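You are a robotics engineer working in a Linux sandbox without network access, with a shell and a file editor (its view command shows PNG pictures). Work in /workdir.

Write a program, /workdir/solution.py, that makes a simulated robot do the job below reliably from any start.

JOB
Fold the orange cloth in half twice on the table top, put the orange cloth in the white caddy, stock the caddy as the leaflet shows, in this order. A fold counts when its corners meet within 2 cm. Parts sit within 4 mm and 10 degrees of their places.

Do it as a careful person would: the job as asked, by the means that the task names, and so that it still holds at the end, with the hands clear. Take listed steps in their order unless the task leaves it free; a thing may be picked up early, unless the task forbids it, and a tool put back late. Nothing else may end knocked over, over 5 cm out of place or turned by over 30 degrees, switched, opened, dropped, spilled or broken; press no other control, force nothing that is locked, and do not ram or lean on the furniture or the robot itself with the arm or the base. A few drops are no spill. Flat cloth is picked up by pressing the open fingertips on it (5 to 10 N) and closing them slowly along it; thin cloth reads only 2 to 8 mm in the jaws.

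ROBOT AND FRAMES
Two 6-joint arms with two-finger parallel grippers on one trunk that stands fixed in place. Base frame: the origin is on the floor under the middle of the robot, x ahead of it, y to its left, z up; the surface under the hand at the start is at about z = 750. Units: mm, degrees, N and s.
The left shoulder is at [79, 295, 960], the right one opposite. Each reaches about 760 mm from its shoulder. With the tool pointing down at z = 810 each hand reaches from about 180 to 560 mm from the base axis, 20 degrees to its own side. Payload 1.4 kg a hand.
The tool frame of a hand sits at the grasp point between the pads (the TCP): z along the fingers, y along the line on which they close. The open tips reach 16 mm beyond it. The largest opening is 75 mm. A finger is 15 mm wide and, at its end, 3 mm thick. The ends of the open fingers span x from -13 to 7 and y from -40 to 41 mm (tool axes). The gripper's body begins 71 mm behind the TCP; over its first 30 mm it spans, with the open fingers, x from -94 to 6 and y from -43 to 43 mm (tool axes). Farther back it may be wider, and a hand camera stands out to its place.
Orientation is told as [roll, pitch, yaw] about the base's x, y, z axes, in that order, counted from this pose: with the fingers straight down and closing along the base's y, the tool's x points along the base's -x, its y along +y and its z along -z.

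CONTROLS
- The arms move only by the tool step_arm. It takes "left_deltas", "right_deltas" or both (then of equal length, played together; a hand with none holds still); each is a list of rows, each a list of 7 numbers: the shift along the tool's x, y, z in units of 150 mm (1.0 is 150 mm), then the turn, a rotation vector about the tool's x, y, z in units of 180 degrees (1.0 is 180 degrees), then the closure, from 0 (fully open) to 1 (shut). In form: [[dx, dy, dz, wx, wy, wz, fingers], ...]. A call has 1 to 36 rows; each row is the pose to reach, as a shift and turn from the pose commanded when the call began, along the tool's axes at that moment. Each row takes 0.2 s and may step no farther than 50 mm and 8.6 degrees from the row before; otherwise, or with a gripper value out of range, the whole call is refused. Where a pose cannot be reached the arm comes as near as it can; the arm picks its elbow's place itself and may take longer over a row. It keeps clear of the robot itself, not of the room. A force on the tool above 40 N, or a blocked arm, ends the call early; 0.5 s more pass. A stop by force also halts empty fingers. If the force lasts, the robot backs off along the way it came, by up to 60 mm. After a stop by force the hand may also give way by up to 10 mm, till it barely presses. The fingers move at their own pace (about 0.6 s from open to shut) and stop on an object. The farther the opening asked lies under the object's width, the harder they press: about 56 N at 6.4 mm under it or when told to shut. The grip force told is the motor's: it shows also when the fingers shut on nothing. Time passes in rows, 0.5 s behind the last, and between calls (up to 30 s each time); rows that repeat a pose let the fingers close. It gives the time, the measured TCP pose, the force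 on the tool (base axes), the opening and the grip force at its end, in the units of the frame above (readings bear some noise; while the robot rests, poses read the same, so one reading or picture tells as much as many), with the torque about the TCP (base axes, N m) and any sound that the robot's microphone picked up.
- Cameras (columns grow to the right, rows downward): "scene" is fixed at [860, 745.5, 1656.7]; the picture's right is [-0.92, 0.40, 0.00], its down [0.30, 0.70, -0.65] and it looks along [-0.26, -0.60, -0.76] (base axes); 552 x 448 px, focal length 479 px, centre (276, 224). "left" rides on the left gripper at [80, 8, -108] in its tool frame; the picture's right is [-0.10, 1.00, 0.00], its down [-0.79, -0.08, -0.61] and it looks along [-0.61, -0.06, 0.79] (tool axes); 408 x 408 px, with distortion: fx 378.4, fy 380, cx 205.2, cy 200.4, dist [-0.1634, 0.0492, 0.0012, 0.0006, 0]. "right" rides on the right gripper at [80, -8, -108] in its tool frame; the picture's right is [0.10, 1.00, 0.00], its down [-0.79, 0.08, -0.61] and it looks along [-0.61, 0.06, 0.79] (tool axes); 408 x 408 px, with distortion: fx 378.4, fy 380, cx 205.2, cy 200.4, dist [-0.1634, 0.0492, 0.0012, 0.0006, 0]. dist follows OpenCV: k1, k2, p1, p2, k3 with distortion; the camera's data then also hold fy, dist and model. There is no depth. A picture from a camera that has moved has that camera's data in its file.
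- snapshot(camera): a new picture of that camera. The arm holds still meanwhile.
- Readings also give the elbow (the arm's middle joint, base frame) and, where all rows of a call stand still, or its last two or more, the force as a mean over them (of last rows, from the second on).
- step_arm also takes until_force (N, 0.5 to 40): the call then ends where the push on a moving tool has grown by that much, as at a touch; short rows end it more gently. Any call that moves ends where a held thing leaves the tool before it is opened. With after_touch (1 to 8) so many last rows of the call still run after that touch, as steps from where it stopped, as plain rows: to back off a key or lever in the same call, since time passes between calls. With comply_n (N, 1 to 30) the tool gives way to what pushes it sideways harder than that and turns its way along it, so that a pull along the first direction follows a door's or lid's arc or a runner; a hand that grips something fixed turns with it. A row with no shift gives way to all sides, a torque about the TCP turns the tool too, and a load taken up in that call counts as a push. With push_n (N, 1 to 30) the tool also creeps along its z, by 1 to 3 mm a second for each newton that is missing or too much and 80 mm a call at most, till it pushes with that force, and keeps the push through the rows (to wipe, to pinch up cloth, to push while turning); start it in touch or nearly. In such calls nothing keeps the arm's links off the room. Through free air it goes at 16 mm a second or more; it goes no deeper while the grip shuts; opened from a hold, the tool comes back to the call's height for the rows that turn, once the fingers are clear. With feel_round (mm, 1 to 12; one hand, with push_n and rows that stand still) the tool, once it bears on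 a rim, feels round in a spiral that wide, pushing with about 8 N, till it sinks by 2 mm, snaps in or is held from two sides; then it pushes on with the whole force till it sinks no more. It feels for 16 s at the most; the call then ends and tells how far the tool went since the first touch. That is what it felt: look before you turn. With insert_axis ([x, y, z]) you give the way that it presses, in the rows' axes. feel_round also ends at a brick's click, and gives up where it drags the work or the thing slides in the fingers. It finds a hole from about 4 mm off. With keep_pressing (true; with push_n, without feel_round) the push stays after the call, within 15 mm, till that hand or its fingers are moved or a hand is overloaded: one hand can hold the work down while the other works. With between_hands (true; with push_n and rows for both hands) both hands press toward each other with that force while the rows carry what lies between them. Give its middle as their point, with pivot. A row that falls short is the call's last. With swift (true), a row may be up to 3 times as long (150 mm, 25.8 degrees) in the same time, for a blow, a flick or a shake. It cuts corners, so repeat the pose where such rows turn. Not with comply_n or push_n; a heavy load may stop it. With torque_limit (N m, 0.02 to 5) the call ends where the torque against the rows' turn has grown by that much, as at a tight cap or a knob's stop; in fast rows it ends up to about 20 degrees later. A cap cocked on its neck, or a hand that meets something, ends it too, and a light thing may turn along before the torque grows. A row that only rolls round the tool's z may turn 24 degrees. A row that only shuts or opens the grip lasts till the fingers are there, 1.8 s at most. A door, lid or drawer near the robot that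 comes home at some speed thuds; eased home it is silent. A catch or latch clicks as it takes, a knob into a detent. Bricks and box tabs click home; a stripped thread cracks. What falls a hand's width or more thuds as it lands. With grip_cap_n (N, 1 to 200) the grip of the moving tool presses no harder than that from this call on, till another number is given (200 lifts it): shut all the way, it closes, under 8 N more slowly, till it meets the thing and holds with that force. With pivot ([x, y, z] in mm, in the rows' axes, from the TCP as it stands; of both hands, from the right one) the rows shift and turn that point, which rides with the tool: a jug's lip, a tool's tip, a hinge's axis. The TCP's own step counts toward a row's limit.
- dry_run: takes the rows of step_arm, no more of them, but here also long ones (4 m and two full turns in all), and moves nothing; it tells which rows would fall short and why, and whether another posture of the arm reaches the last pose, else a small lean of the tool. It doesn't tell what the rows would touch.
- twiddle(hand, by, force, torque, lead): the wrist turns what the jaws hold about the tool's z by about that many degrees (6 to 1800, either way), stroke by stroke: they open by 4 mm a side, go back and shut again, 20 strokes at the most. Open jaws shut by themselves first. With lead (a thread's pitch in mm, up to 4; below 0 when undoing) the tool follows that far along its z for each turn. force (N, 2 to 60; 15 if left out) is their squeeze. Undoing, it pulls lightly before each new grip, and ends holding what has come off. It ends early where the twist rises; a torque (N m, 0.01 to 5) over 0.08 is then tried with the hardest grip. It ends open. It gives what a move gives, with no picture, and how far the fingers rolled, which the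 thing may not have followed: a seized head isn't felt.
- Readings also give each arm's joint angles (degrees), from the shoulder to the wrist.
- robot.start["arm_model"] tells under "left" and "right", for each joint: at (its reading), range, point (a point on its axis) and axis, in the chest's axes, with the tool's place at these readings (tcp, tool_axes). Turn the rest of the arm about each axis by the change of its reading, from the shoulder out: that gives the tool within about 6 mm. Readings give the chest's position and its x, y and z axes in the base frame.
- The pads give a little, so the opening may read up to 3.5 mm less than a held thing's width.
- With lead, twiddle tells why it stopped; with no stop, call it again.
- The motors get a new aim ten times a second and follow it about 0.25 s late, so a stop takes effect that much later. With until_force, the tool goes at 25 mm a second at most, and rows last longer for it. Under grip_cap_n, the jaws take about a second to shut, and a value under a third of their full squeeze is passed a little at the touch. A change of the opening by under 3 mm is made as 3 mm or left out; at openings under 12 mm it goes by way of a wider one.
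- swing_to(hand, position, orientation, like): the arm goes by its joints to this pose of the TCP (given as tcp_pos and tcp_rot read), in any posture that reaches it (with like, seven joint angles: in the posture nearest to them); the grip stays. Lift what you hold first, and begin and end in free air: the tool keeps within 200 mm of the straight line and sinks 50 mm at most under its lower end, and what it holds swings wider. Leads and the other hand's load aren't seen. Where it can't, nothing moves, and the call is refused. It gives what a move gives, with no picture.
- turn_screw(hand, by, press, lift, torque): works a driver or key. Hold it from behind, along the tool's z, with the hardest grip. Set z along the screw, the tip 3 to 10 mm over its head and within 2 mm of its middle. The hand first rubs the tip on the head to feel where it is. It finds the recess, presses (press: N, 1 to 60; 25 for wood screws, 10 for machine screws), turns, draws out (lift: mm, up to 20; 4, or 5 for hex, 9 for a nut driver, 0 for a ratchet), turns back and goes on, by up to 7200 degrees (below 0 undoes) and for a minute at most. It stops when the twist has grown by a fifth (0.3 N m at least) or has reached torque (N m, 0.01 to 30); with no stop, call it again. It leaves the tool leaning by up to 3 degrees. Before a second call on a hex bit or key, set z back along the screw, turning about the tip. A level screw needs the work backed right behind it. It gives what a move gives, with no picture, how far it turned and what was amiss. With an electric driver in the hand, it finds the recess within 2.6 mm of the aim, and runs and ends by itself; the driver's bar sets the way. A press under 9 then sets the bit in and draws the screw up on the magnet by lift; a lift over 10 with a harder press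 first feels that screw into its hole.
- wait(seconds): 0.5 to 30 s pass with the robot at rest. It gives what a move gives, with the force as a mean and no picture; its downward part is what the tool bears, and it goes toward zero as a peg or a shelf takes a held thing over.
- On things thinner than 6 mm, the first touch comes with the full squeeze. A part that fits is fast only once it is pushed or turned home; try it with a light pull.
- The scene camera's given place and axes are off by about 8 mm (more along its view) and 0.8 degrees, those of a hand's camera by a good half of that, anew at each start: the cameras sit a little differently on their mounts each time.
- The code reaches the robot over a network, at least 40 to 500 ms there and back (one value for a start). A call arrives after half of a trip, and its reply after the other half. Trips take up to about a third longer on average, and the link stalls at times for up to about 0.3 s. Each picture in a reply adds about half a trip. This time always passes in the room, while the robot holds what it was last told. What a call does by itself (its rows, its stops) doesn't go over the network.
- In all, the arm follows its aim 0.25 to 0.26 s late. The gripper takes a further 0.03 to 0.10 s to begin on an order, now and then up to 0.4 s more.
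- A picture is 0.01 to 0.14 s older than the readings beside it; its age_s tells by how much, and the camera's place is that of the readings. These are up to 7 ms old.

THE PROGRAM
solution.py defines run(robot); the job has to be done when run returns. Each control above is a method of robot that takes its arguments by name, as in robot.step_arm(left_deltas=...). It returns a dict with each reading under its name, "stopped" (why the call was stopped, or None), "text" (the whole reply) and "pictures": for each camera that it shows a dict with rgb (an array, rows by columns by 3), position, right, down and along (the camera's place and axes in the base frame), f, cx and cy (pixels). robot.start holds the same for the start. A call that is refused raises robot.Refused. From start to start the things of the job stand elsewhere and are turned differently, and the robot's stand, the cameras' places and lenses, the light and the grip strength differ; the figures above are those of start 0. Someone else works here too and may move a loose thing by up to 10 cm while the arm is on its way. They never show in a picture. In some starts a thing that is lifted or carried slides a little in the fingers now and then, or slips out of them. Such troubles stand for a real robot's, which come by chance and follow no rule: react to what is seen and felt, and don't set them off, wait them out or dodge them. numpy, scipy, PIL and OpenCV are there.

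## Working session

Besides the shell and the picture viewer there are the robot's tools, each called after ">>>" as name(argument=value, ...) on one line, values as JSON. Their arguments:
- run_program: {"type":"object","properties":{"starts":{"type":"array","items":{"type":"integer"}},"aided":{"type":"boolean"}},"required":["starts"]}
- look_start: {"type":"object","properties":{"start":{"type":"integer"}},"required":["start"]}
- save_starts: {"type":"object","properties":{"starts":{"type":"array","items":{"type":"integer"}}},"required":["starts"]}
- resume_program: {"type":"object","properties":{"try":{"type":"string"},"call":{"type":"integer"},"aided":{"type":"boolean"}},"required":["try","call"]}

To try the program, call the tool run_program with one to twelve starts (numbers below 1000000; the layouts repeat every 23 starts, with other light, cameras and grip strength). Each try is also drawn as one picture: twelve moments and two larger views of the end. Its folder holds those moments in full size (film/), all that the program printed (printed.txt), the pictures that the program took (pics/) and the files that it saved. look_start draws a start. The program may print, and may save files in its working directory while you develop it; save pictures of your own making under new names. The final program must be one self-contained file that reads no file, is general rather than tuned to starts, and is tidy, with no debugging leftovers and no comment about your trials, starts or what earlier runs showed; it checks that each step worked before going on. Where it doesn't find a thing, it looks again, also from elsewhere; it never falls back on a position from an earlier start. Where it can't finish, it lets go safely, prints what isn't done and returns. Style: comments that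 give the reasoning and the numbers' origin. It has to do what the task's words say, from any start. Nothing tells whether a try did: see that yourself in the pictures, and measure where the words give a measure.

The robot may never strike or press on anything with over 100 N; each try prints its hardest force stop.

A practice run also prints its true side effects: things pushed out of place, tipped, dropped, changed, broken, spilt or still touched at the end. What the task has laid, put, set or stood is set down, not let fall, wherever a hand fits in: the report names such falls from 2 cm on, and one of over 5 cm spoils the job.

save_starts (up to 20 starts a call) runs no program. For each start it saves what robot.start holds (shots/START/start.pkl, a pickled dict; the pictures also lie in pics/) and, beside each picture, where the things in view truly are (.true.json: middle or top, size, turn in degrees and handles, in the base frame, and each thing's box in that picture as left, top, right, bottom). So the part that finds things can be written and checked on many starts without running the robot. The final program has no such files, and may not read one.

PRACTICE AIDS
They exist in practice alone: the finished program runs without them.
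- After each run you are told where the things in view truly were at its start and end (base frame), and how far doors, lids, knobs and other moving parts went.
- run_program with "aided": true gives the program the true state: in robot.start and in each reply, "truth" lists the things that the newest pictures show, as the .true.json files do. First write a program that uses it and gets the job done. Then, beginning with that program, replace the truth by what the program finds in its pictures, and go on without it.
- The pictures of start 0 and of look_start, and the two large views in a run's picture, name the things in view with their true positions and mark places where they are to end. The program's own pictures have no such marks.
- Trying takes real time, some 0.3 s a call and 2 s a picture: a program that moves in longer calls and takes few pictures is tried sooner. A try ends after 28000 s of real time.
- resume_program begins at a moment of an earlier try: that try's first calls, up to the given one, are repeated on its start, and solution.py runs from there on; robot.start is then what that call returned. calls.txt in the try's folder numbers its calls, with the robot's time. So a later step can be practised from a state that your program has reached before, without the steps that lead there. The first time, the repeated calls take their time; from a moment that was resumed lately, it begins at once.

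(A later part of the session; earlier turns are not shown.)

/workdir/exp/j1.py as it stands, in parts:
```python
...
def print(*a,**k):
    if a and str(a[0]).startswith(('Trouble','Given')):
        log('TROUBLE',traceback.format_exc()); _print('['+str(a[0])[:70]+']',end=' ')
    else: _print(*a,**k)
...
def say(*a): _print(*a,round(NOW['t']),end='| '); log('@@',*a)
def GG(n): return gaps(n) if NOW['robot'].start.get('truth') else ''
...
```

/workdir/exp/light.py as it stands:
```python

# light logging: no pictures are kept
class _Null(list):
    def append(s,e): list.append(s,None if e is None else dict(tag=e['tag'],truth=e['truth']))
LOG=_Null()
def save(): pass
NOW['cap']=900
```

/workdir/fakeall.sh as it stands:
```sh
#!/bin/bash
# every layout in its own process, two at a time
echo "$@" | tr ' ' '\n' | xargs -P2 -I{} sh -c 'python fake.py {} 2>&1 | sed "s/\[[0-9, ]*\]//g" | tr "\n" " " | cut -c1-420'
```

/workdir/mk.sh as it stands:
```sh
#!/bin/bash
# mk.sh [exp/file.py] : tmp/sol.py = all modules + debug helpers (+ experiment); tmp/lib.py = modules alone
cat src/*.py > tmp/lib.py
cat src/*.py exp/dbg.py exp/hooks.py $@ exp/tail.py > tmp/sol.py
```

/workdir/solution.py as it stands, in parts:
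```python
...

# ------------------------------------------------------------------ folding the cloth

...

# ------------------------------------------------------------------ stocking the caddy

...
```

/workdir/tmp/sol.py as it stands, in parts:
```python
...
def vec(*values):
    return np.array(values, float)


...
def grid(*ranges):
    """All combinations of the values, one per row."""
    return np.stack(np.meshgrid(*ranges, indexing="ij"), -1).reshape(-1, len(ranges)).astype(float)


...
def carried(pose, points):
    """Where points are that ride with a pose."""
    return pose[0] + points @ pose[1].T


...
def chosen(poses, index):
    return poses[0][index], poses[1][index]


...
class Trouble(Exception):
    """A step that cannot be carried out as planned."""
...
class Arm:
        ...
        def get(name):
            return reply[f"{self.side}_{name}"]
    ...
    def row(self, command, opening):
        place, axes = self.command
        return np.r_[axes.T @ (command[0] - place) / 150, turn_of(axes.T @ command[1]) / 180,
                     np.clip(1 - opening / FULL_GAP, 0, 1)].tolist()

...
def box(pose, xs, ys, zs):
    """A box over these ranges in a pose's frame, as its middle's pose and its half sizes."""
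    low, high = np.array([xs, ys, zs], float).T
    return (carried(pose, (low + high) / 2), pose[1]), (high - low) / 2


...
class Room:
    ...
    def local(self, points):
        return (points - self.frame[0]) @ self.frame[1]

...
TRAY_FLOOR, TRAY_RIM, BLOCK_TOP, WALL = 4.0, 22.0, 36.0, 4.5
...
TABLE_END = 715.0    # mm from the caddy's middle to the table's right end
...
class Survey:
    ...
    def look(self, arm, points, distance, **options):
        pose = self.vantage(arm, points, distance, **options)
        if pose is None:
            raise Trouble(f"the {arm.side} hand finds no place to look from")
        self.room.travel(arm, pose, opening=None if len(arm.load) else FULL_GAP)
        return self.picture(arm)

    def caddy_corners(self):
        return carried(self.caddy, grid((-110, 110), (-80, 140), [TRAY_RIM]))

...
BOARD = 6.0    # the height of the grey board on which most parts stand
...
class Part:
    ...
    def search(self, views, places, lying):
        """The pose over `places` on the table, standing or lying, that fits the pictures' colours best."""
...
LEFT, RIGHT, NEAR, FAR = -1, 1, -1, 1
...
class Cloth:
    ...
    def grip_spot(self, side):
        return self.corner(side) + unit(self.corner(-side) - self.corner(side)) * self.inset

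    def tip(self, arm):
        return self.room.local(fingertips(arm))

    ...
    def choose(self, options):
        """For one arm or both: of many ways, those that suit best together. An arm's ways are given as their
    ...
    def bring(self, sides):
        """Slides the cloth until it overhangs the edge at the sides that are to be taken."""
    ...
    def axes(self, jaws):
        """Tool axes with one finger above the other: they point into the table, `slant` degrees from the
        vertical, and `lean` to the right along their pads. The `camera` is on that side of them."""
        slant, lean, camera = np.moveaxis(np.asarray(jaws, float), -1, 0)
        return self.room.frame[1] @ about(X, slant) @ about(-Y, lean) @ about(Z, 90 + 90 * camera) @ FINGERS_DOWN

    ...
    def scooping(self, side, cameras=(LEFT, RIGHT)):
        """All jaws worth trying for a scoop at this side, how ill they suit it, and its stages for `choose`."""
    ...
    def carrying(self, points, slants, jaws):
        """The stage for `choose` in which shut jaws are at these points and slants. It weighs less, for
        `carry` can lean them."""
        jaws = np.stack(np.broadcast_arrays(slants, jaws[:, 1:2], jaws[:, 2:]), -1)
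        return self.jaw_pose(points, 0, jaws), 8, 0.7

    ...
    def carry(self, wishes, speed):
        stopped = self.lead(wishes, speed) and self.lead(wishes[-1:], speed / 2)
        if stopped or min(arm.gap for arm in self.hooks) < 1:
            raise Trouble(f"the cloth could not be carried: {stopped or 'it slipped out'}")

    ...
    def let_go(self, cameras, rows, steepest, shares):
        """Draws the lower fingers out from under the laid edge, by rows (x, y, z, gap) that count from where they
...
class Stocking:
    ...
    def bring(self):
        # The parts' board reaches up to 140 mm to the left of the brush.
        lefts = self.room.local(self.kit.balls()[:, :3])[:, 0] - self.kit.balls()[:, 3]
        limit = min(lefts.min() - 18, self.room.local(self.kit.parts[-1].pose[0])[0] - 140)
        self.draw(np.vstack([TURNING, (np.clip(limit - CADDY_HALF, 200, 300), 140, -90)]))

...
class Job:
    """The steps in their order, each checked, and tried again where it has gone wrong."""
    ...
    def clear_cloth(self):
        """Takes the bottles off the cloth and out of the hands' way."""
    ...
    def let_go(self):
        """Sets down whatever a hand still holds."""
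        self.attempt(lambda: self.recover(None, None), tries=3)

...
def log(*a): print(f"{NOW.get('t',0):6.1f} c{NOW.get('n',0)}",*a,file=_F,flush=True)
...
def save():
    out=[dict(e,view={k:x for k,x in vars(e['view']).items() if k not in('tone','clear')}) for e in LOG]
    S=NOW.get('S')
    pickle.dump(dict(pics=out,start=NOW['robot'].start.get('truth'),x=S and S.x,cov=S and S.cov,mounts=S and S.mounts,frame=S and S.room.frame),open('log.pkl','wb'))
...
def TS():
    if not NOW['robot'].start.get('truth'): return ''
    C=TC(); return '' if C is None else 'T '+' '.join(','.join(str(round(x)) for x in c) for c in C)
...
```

```bash
cd /workdir; cat exp/j1.py; cat exp/clothonly.py; grep -n "TRAY_BACK\b.*=\|BLOCK_FRONT.*=\|TRAY_RIM.*=" src/40_caddy.py; cat tmp/f9.py; grep -n "def TS\|def GG\|def scene\|def after\|def hook" -A7 exp/dbg.py exp/hooks.py | head -80
```

```text
_print=print
def print(*a,**k):
    if a and str(a[0]).startswith(('Trouble','Given')):
        log('TROUBLE',traceback.format_exc()); _print('['+str(a[0])[:70]+']',end=' ')
    else: _print(*a,**k)
def after(cls,name,f):
    g=getattr(cls,name)
    def h(s,*a,**k):
        r=g(s,*a,**k); f(s,r,*a); return r
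    setattr(cls,name,h)
def say(*a): _print(*a,round(NOW['t']),end='| '); log('@@',*a)
def GG(n): return gaps(n) if NOW['robot'].start.get('truth') else ''
after(Kit,'begin',lambda s,r:(log('## parts',*[P(p) for p in s.parts]),say('found')))
after(Job,'clear_cloth',lambda s,r:say('clear'))
after(Cloth,'corners_meet',lambda s,r,*a:say(f'F{s.layers//2}',int(r),GG(2 if s.layers==2 else 6)))
after(Cloth,'is_in',lambda s,r:(log('STATE in',TS()),say('in',int(r),GG(6))))
after(Stocking,'bring',lambda s,r:say('drawn'))
after(Stocking,'stock',lambda s,r,p:say(p.name[:3]))
after(Stocking,'put_back',lambda s,r:say('back',(s.spot()-s.home).round(),GG(6)))

Job.stock=lambda s:None
NOW['cap']=560
5:CADDY_HALF, TRAY_BACK, BLOCK_FRONT, BLOCK_BACK = 125.0, -97.0, 98.0, 154.0
6:TRAY_FLOOR, TRAY_RIM, BLOCK_TOP, WALL = 4.0, 22.0, 36.0, 4.5
import sys,re,glob,numpy as np
np.set_printoptions(suppress=True,linewidth=220,precision=0)
def T(l): return np.array([[float(x) for x in c.split(',')] for c in l.split(' T ')[-1].split()[:4]])
def V(l): return [np.array(x.replace(',',' ').split(),float) for x in re.findall(r'\[([^\[\]()]*)\]',l)]
R=[]
for d in sorted(sum([glob.glob(f'/workdir/runs/{r}_start*') for r in sys.argv[1:]],[])):
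    L=[l.replace('array','') for l in open(d+'/log.txt')]
    fr=[i for i,l in enumerate(L) if 'STATE free' in l and ' T ' in l]; la=[i for i,l in enumerate(L) if 'STATE laid' in l and ' T ' in l]
    if len(fr)<2 or len(V(L[la[1]]))!=3: continue
    a,f=la[1],fr[1]; sk=max(i for i in range(a) if '## seek' in L[i]); rb=max(i for i in range(sk) if '## rim_below' in L[i])
    sc=max(i for i in range(a) if 'STATE scooped' in L[i]); me=max(i for i in range(sc) if '## measure' in L[i])
    side=int([l for l in L[:a] if '## plan_turn' in l][-1].split()[6])
    o=[3,0,1,2] if side==1 else [2,1,0,3]; m=np.array((side,1))
    tip,hook,j=V(L[a]); K,P,Q,M,S=[T(L[i])[o,:2]*m for i in (rb,a,f,me,sc)]
    seen=V(L[sk]); seen=seen[0]*m if seen else np.full(2,np.nan)
    z=tip[2]; tip=tip[:2]*m; hook=hook*m
    st=V([l for l in L[:a] if '## scoop' in l][-1]); stip=st[1][:2]*m
    res=Q[2:].mean(0)-Q[:2].mean(0)
    row=dict(n=d[-13:-10]+' '+d[-4:],L=int(d[-4:])%23,side=side,sl=j[0],lean=j[1]*side,z=z,hook=hook,true_hook=S[2:].mean(0)-stip,tip=tip-K[:2].mean(0),held=P[2:].mean(0)-tip,moved=P[:2].mean(0)-K[:2].mean(0),fell=(Q-P)[2:].mean(0)-(Q-P)[:2].mean(0),res=res,seen=seen-K[:2].mean(0),sj=st[0])
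    R.append(row)
R.sort(key=lambda r:(round(r['sl']/5),r['lean']))
f=lambda v:'%4.0f,%4.0f'%tuple(v[:2])
for r in R: print(r['n'],'L%-2d %2d'%(r['L'],r['side']),'sl %2.0f ln %3.0f z %2.0f'%(r['sl'],r['lean'],r['z']),'sj',f(r['sj']),*[k+f(r[k]) for k in ('hook','true_hook','seen','tip','held','moved','fell','res')])
import pickle; pickle.dump(R,open('/workdir/tmp/f9.pkl','wb'))
exp/dbg.py:39:def scene():
exp/dbg.py-40-    v=View(NOW['robot'].snapshot(camera='scene')['pictures']['scene']); v.side='scene'
exp/dbg.py-41-    LOG.append(dict(view=v,truth=NOW['truth'],t=NOW.get('t'),frame=NOW['S'].room.frame,tag='scene')); return len(LOG)-1
exp/dbg.py-42-def traced(cls,name,show=lambda r:r):
exp/dbg.py-43-    f=getattr(cls,name)
exp/dbg.py-44-    def g(*a,**k):
exp/dbg.py-45-        t=time.process_time(); r=f(*a,**k); log(name,show(r),f'{time.process_time()-t:.2f}s'); return r
exp/dbg.py-46-    setattr(cls,name,g)
--
exp/hooks.py:3:def hook(cls,name,show):
exp/hooks.py-4-    f=getattr(cls,name)
exp/hooks.py-5-    def g(s,*a,**k):
exp/hooks.py-6-        t=time.process_time(); r=f(s,*a,**k); log('##',name,*show(s,r,*a),f'{time.process_time()-t:.1f}s'); return r
exp/hooks.py-7-    setattr(cls,name,g)
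exp/hooks.py-8-def tl(l): return round(np.degrees(np.arctan2(-l[1][2,0],-l[1][2,2])))
exp/hooks.py-9-hook(Kit,'check',lambda s,r,p,v,pose,*a:(p.name,round(r[1],2),loc(r[0][0]),r[0][0]-pose[0],p.level))
exp/hooks.py-10-hook(Kit,'plan',lambda s,r,p,*a:(p.name,r and (r[0].side,tl(r[1]),r[1][0].round(),loc(r[2][0]))))
--
exp/hooks.py:28:def TS():
exp/hooks.py-29-    if not NOW['robot'].start.get('truth'): return ''
exp/hooks.py-30-    C=TC(); return '' if C is None else 'T '+' '.join(','.join(str(round(x)) for x in c) for c in C)
exp/hooks.py-31-def state(tag,arm=None):
exp/hooks.py-32-    if not NOW['robot'].start.get('truth'): return
exp/hooks.py-33-    if arm: NOW['S'].picture(arm)
exp/hooks.py-34-    else: scene()
exp/hooks.py-35-    log('STATE',tag,len(LOG)-1,TS())
```

```bash
cd /workdir; sed -n 20,60p exp/hooks.py | cut -c1-260; cat > tmp/m78.py <<'EOF'
import glob,sys,numpy as np,cv2,json
from PIL import Image,ImageDraw
rows=[]
for s in sys.argv[1:]:
    fs=sorted(glob.glob(f'runs/078_start{s}/pics/*_left.png'))
    info=[]
    for f in fs:
        im=np.array(Image.open(f).convert('RGB')).astype(float)
        o=(im[...,0]>1.6*im[...,1])&(im[...,0]>2.4*im[...,2])&(im[...,0]>95)
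        o=cv2.morphologyEx(o.astype(np.uint8),cv2.MORPH_OPEN,np.ones((7,7)))
        ring=(cv2.dilate(o,np.ones((25,25)))-cv2.dilate(o,np.ones((9,9))))>0
        g=im[ring]; grey=((g.max(1)-g.min(1))<0.3*g.max(1))&(g.max(1)>70) if len(g) else np.zeros(1)
        info.append((f,o.sum(),grey.mean()))
    i=next(i for i,(f,a,g) in enumerate(info) if i>12 and a>4000 and g>0.6)
    rows.append((s,[f for f,_,_ in info[i-4:i+2]]))
W=Image.new('RGB',(6*300,len(rows)*300))
for r,(s,fs) in enumerate(rows):
    for c,f in enumerate(fs):
        im=Image.open(f).convert('RGB').resize((300,300),Image.LANCZOS); ImageDraw.Draw(im).text((3,3),s+' '+f[-12:-9],fill='yellow'); W.paste(im,(c*300,r*300))
W.save('tmp/z1.png')
EOF
python tmp/m78.py 2740 2746 2755 2757 2754
```

```text
        f=flat_pose(vec(*c['top'][:2],c['yaw'])); NOW['F']=carried(f,-170*Y),f[1]
    return NOW['F']
def TC(truth=None):
    c=find(truth or NOW['truth'],'orange cloth')
    if c is None: return None
    F=true_frame(); C=(vec(*c['own_corners'])-F[0])@F[1]
    if 'idx' not in NOW: NOW['idx']=[int((C[:,:2]@d).argmax()) for d in((-1,-1),(1,-1),(1,1),(-1,1))]
    return C[NOW['idx']]
def TS():
    if not NOW['robot'].start.get('truth'): return ''
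    C=TC(); return '' if C is None else 'T '+' '.join(','.join(str(round(x)) for x in c) for c in C)
def state(tag,arm=None):
    if not NOW['robot'].start.get('truth'): return
    if arm: NOW['S'].picture(arm)
    else: scene()
    log('STATE',tag,len(LOG)-1,TS())
def gaps(n):
    C=TC(); return None if C is None else [round(norm((C[i]-C[j])[:2])) for i,j in((0,3),(1,2),(0,1),(2,3),(0,2),(1,3))[:n]]
hook(Cloth,'measure',lambda s,r,*a:(s.corners.ravel(),TS()))
hook(Cloth,'rim_below',lambda s,r,*a:(len(r[0]),TS()))
hook(Cloth,'has_moved',lambda s,r,*a:(r,))
hook(Cloth,'plan_turn',lambda s,r,*a:(s.inset,round(r[0],1),a[0],r[1].side,r[2],r[3]))
hook(Cloth,'seek',lambda s,r,*a:(r,))
hook(Cloth,'lay',lambda s,r,*a:(a[1],))
hook(Cloth,'choose',lambda s,r,*a:(round(r[0],1),))
hook(Cloth,'drag',lambda s,r,*a:(a[0].ravel(),a[1].ravel()))
_cc=cloth_corner
def cloth_corner(*a):
    r=_cc(*a); log('corner',a[1:],r); return r
_scoop=Cloth.scoop
def scoop(s,takes,wary):
    r=_scoop(s,takes,wary); log('## scoop',r,[(a.side[0],t[0],t[1],a.gap,s.tip(a),s.hooks.get(a)) for a,t in takes.items()]); print('s',*[a.gap for a in takes],end=' ')
    state('scooped',next(iter(takes)))
    return r
Cloth.scoop=scoop
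_lg=Cloth.let_go
def let_go(s,jaws,*r):
    state('laid '+str([(s.tip(a),s.hooks[a],s.jaws(a.pose[1],jaws[a])) for a in jaws]).replace('array',''),next(iter(jaws)))
    _lg(s,jaws,*r); state('free',next(iter(jaws)))
Cloth.let_go=let_go
_con=Room.contrive
```

View /workdir/tmp/z1.png

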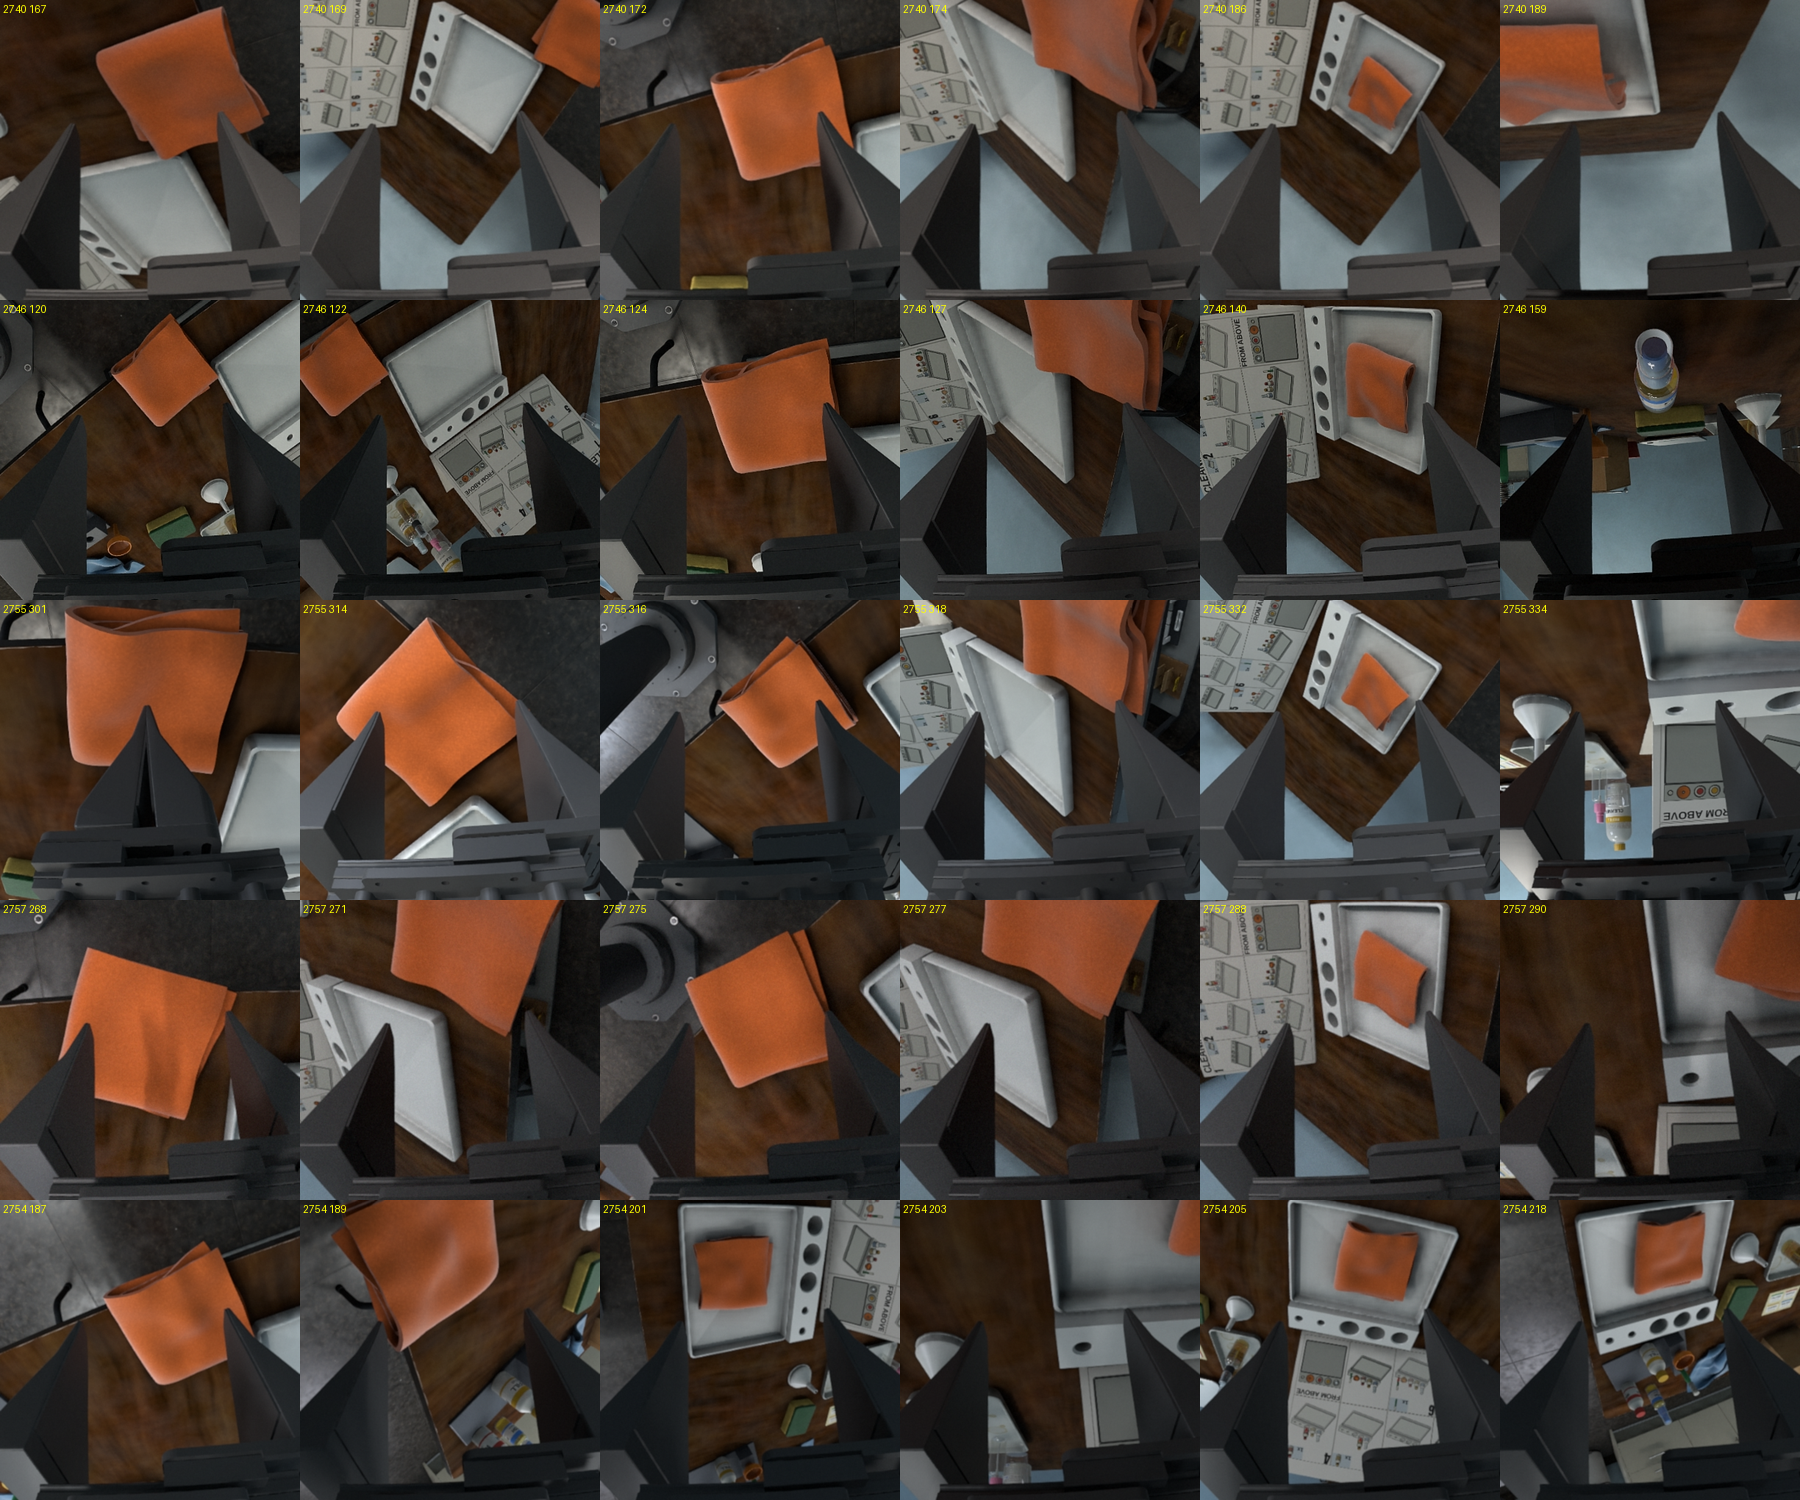

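```bash
cd /workdir; ls runs | cut -c1-3 | uniq | tail -14 | tr '\n' ' '; python - <<'EOF'
import difflib
def part(f):
    s=open(f).read(); return s[s.index('# ------------------------------------------------------------------ folding the cloth'):s.index('# ------------------------------------------------------------------ stocking the caddy')].split('\n')
for l in difflib.unified_diff(part('runs/069_start2693/solution.py'),part('runs/077_start2718/solution.py'),lineterm='',n=1): print(l[:200])
EOF
cat exp/v1.py; for r in runs/07[0-6]_*; do echo $r $(tail -2 $r/printed.txt | cut -c1-400); done
```

```text
065 066 067 068 069 070 071 072 073 074 075 076 077 078 --- 
+++ 
@@ -42,4 +42,4 @@
     def overhang(self):
-        """Of two layers the upper one lies a little farther in, and must overhang too."""
-        return OVERHANG + 3 * (self.layers == 2) + 3 * np.clip(self.thin_grips - self.thick_grips, -1, 2)
+        """The top layer may lie a little farther in, and must overhang too."""
+        return OVERHANG + 3 * (self.layers > 1) + 3 * np.clip(self.thin_grips - self.thick_grips, -1, 2)
 
@@ -175,3 +175,3 @@
                 shares = vec(0.5)
-                goals = self.corners + (max(CLOTH_LEFT - 12 - self.corners[0, 0], 0), -self.grip_spot(*sides)[1] - OVERHANG)
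+                goals = self.corners + (max(CLOTH_LEFT - 12 - self.corners[0, 0], 0), -self.grip_spot(*sides)[1] - self.overhang)
             else:
@@ -346,6 +346,6 @@
 
-    def let_go(self, cameras, steepest=90):
-        """Draws the lower fingers out from under the laid edge; wide open, the upper ones stay off it. The cloth
-        would ride along on a flat finger, so the slant may be brought down to `steepest` meanwhile."""
-        rows = vec((0, 0, 0, 0), (0, -4, 2, 20), (0, -16, 3, 48), (0, -38, 5, 48), (0, -52, 50, 48))
+    def let_go(self, cameras, rows, steepest, shares):
+        """Draws the lower fingers out from under the laid edge, by rows (x, y, z, gap) that count from where they
+        are; wide open, the upper ones stay off it. Each row has its share of a turn to the `steepest` slant."""
+        rows = vec((0, 0, 0, 0), *rows)
         ways = {arm: np.r_[self.tip(arm), arm.gap] + rows for arm in self.hooks}
@@ -353,3 +353,3 @@
         self.unhook()
-        for row, share in enumerate((0.7, 1, 1, 1), 1):
+        for row, share in enumerate(shares, 1):
             poses = {arm: self.jaw_pose(way[row, :3], way[row, 3], jaws[arm][0] - share * max(jaws[arm][0][0] - steepest, 0) * X)
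@@ -389,3 +389,5 @@
         self.carry([self.above(takes, corners, *way[-1])], 45)    # the soft arm may have stayed short
-        self.let_go({arm: jaws[2] for arm, (_, jaws) in takes.items()}, 32)
+        # The cloth would ride along on a flat finger, so that is tipped up at once.
+        rows = (0, -4, 2, 20), (0, -16, 3, 48), (0, -38, 5, 48), (0, -52, 50, 48)
+        self.let_go({arm: jaws[2] for arm, (_, jaws) in takes.items()}, rows, 32, (0.7, 1, 1, 1))
         self.layers, self.thin_grips, self.thick_grips = 2 * self.layers, 0, 0
@@ -435,6 +437,7 @@
             trail(way[[6, 5, 6]], 85)
-        # Turning an end over will shift its two layers by 12 mm inward and 8 mm along; part of that is laid in
-        # the other way. Let go, the corners come to lie 30 mm from the fingertips' place, square to the crease,
-        # 2 mm to the right and 3 mm inward, the right one 6 mm. A far corner that has been trailed over 24 mm
-        # inward shows that the fingers hold more cloth than was meant, which will stick out when it is laid.
+        # Turning an end over will shift its two layers by 12 mm inward and 8 mm along, and lifting the stack lets
+        # its inner layers slip in by 8 mm; part of that is laid in the other way.
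+        # Let go, the corners come to lie 30 mm from the fingertips' place, square to the crease, 2 mm to the
+        # right and 3 mm inward, the right one 6 mm. A far corner that has been trailed over 24 mm inward shows
+        # that the fingers hold more cloth than was meant, which will stick out when it is laid.
         lying = expected | seen
@@ -442,3 +445,3 @@
         shift = 3 * self.turned_side - 2 - 30 * unit(lying[RIGHT] - lying[LEFT])[1]
-        aims = {side: corner + (shift, 10 * (side == self.turned_side) - 3 - 3 * (side == RIGHT) + surplus[side])
+        aims = {side: corner + (shift, (7 if side == self.turned_side else -7) - 3 * (side == RIGHT) + surplus[side])
                 for side, corner in lying.items()}
@@ -520,6 +523,5 @@
         seen = self.seek(takes, expected, [(10, 32, 50, 25), (10, 38, 55, 10), (25, 28, 55, 15)])
-        # Let go from higher up, the end falls back toward the crease and toward the edge. Held farther from its
-        # corner, it is bent less, and lands farther in.
+        # Let go from higher up, the end falls back toward the edge. Held farther from its corner, it lands farther in.
         up = self.laying_height(laying)
-        last = vec(0, laying_aim(laying[0]), up) + (up - 8) * vec(-0.45, 1.25, 0) - 0.3 * (self.inset - INSET) * Y
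+        last = vec(-1, laying_aim(laying[0]) + 1.1 * (up - 8) - 0.3 * (self.inset - INSET), up)
         self.lay(takes, expected | seen, [(last[0] + 3, max(13, last[1] + 12), up + 19, (laying[0] + 25) / 2), last])
@@ -533,5 +535,6 @@
         # edge touches, the hand moves back well ahead of it, or the lower half would fold under. A flat hand
-        # bends the layers least, and so shifts them least.
-        places = self.room.local(carried(self.survey.caddy, grid(vec(0, 20, 40) + 16 * side, [-48], [TRAY_FLOOR])))
-        way = np.c_[np.zeros(5), vec((88, 134, 50), (85, 100, 55), (45, 84, 60), (15, 55, 62), (0, 25, 62))]
+        # bends the layers least, and so shifts them least. It comes down as far as the tray's wall lets it, since
+        # the lowest layer sags to both sides of the finger and would keep that ridge.
+        places = self.room.local(carried(self.survey.caddy, grid(vec(0, 20, 40) + 16 * side, [-43], [TRAY_FLOOR])))
+        way = np.c_[np.zeros(6), vec((83, 134, 50), (80, 100, 55), (45, 84, 60), (15, 55, 62), (2, 25, 62), (0, 13, 57))]
         for attempt in range(5):
@@ -541,3 +544,3 @@
             stages = (*[(chosen(poses, number), *rest) for poses, *rest in scoop],
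-                      self.carrying(places[place, None] + way[1::3, :3], way[1::3, 3], jaws[number]))
+                      self.carrying(places[place, None] + way[1::4, :3], way[1::4, 3], jaws[number]))
             (arm, best), = min((self.choose({arm: (costs[number] + 0.3 * place, *stages)}) for arm in self.kit.arms),
@@ -553,3 +556,5 @@
             self.carry([{arm: (place + row[:3], self.axes((row[3], *jaws[1:])))} for row in rows], speed)
-        self.let_go({arm: jaws[2]}, 35)
+        # Drawn straight back, the finger would take the lowest layer along. On a slant toward the corners, it smooths it.
+        rows = (2 * side, -1, 0, 22), (14 * side, -12, 1, 40), (24 * side, -28, 8, 48), (24 * side, -45, 55, 48)
+        self.let_go({arm: jaws[2]}, rows, 45, (0.1, 0.35, 0.6, 1))
 

def variant(C,arm,place,jaws,side,show):
    place=place+(0,8,0)
    down(C,arm,place,jaws,[(0,80,100,55),(0,45,84,60),(0,15,55,62),(0,0,25,62),(0,-3,8,57)])
    leave(C,arm,jaws[2],[(0,0,0,0),(2*side,-1,0,22),(14*side,-12,1,40),(24*side,-28,7,48),(24*side,-45,55,48)],(56,53,50,45))
runs/070_start2712 laid [[-42, 112, 27], [-45, 111, 31], [-53, 112, 36], [-53, 118, 39]] 13 free [[-48, 97, 7], [-54, 113, 12], [-60, 115, 18], [-54, 113, 24]] 22
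runs/071_start2701 laid [[-35, 105, 10], [-65, 113, 26], [-67, 120, 31], [-57, 114, 42]] 35 free [[-64, 106, 9], [-71, 118, 21], [-73, 125, 23], [-63, 116, 38]] 21
runs/072_start2712 open [[-54, 119, 22], [-56, 122, 26], [-64, 124, 30], [-59, 123, 37]] 11 mid [[-73, 137, 33], [-74, 140, 38], [-79, 144, 42], [-73, 142, 51]] 9 free [[-91, 164, 8], [-92, 164, 16], [-96, 168, 20], [-90, 159, 29]] 11
runs/073_start2712 laid [[-44, 124, 24], [-46, 124, 27], [-55, 126, 33], [-55, 132, 35]] 14 free [[-49, 120, 25], [-41, 107, 25], [-58, 124, 29], [-54, 125, 35]] 24
runs/074_start2701 laid [[-67, 125, 14], [-66, 123, 23], [-68, 129, 27], [-58, 123, 38]] 11 free [[-71, 128, 7], [-69, 123, 12], [-71, 130, 19], [-57, 120, 23]] 17
runs/075_start2712 free [[-46, 117, 24], [-48, 120, 29], [-56, 122, 33], [-54, 124, 39]] 11
runs/076_start2701 free [[-72, 129, 7], [-68, 123, 13], [-71, 130, 19], [-59, 120, 23]] 16
```

```bash
cd /workdir; cat > exp/p1.py <<'EOF'

import re
_ST=int((re.search(r'start(\d+)',os.getcwd()) or [0,0])[1])
BASE=((0,83,134,50),(0,80,100,55),(0,45,84,60),(0,15,55,62),(0,2,25,62),(0,0,13,57))
def TAUT(x): return ((x,95,134,50),(x,92,100,55),(x,62,84,60),(0.9*x,36,55,62),(0.3*x,12,25,62),(0,0,13,57))
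EX0=(((2,-1,0,22),(14,-12,1,40),(24,-28,8,48),(24,-45,55,48)),45,(0.1,0.35,0.6,1))
EX1=(((0,0,0,26),(0,0,0,44),(14,-12,1,48),(24,-28,8,48),(24,-45,55,48)),45,(0,0.1,0.35,0.6,1))
VAR=dict(A=(45,BASE,EX0),B=(45,TAUT(0),EX0),C=(45,TAUT(20),EX1),D=(32,TAUT(0),EX1),E=(32,TAUT(15),EX0),F=(22,TAUT(0),EX1))
ORDER=dict(zip((2739,2740,2745,2754,2714,2715,2727,2720,2730,2733,2726,2757),
 ('ADC','BED','CFE','DAF','EBC','FCD','AEB','BDE','CAD','DFC','ECD','FBE')))
def one(self,name,tray):
    inset,way,(rows,steep,shares)=VAR[name]; way=vec(*way)
    side,self.inset=self.open_side,inset; way[:,0]*=side
    self.thin_grips=self.thick_grips=0
    log('VARIANT',name,'tray' if tray else 'table',side)
    if tray: places=self.room.local(carried(self.survey.caddy,grid(vec(0,20,40)+(61-inset)*side,[-43 if name=='A' else -52],[TRAY_FLOOR])))
    for attempt in range(4):
        self.bring((side,))
        if not tray: places=vec((max(self.grip_spot(side)[0],172+inset),34,0))
        jaws,costs,scoop=self.scooping(side)
        number,place=grid(range(len(jaws)),range(len(places))).astype(int).T
        stages=(*[(chosen(poses,number),*rest) for poses,*rest in scoop],self.carrying(places[place,None]+way[1::4,:3],way[1::4,3],jaws[number]))
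        (arm,best),=min((self.choose({arm:(costs[number]+0.3*place,*stages)}) for arm in self.kit.arms),key=lambda pair:pair[0])[1].items()
        jaws,place=jaws[number[best]],places[place[best]]
        if self.scoop({arm:(side,jaws)},False): break
    else: raise Trouble("the folded cloth could not be taken")
    x=self.tip(arm)[0]
    self.carry([{arm:(point,self.axes(jaws))} for point in ((x,2,45),(x,10,135))],70)
    for r,speed in ((way[:1],110),(way[1:],55)):
        self.carry([{arm:(place+row[:3],self.axes((row[3],*jaws[1:])))} for row in r],speed)
    self.let_go({arm:jaws[2]},vec(*rows)*(side,1,1,1),steep,shares)
    self.corners=self.corners+(place[0]-x,30)
    say(name,GG(6))
def work(s):
    s.attempt(s.survey.begin,tries=2); s.attempt(s.kit.begin,tries=2); s.clear_cloth()
    cloth,room=s.cloth,s.room
    room.berth,room.boxes["board"]=8,[box(room.frame,(420,TABLE_END),(5,260),(0,BOARD))]
    s.attempt(cloth.first_fold,tries=2); s.attempt(cloth.second_fold,tries=2); say('F2',GG(6))
    names=ORDER.get(_ST,'ACF')
    for name in names[:2]:
        if NOW['t']<400: one(cloth,name,False)
    one(cloth,names[2],True)
    s.survey.look(cloth.hands[LEFT],s.survey.caddy_corners(),320); log('STATE in',TS())
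Job.work=work
Job.withdraw=lambda s:None
NOW['cap']=560
EOF
./mk.sh exp/j1.py exp/light.py exp/p1.py; cp tmp/sol.py solution.py; ./fakeall.sh 0 13; echo
```

```text
found 13| clear 38| s 2.7 2.7 s 5.4 F2  215| s 10.8 A  255| s 10.8 C  302| s 10.8 F  350| Not done: first fold, second fold, cloth in the caddy, spray in its hole, refill bottle in its hole, water bottle in its hole, funnel in its hole, brush in its hole 0 time 353 cpu 13.5 
found 14| clear 42| s 2.7 2.7 s 5.4 F2  226| s 10.8 A  266| s 10.8 C  311| s 10.8 F  357| Not done: first fold, second fold, cloth in the caddy, spray in its hole, refill bottle in its hole, water bottle in its hole, funnel in its hole, brush in its hole 13 time 361 cpu 15.0 
```

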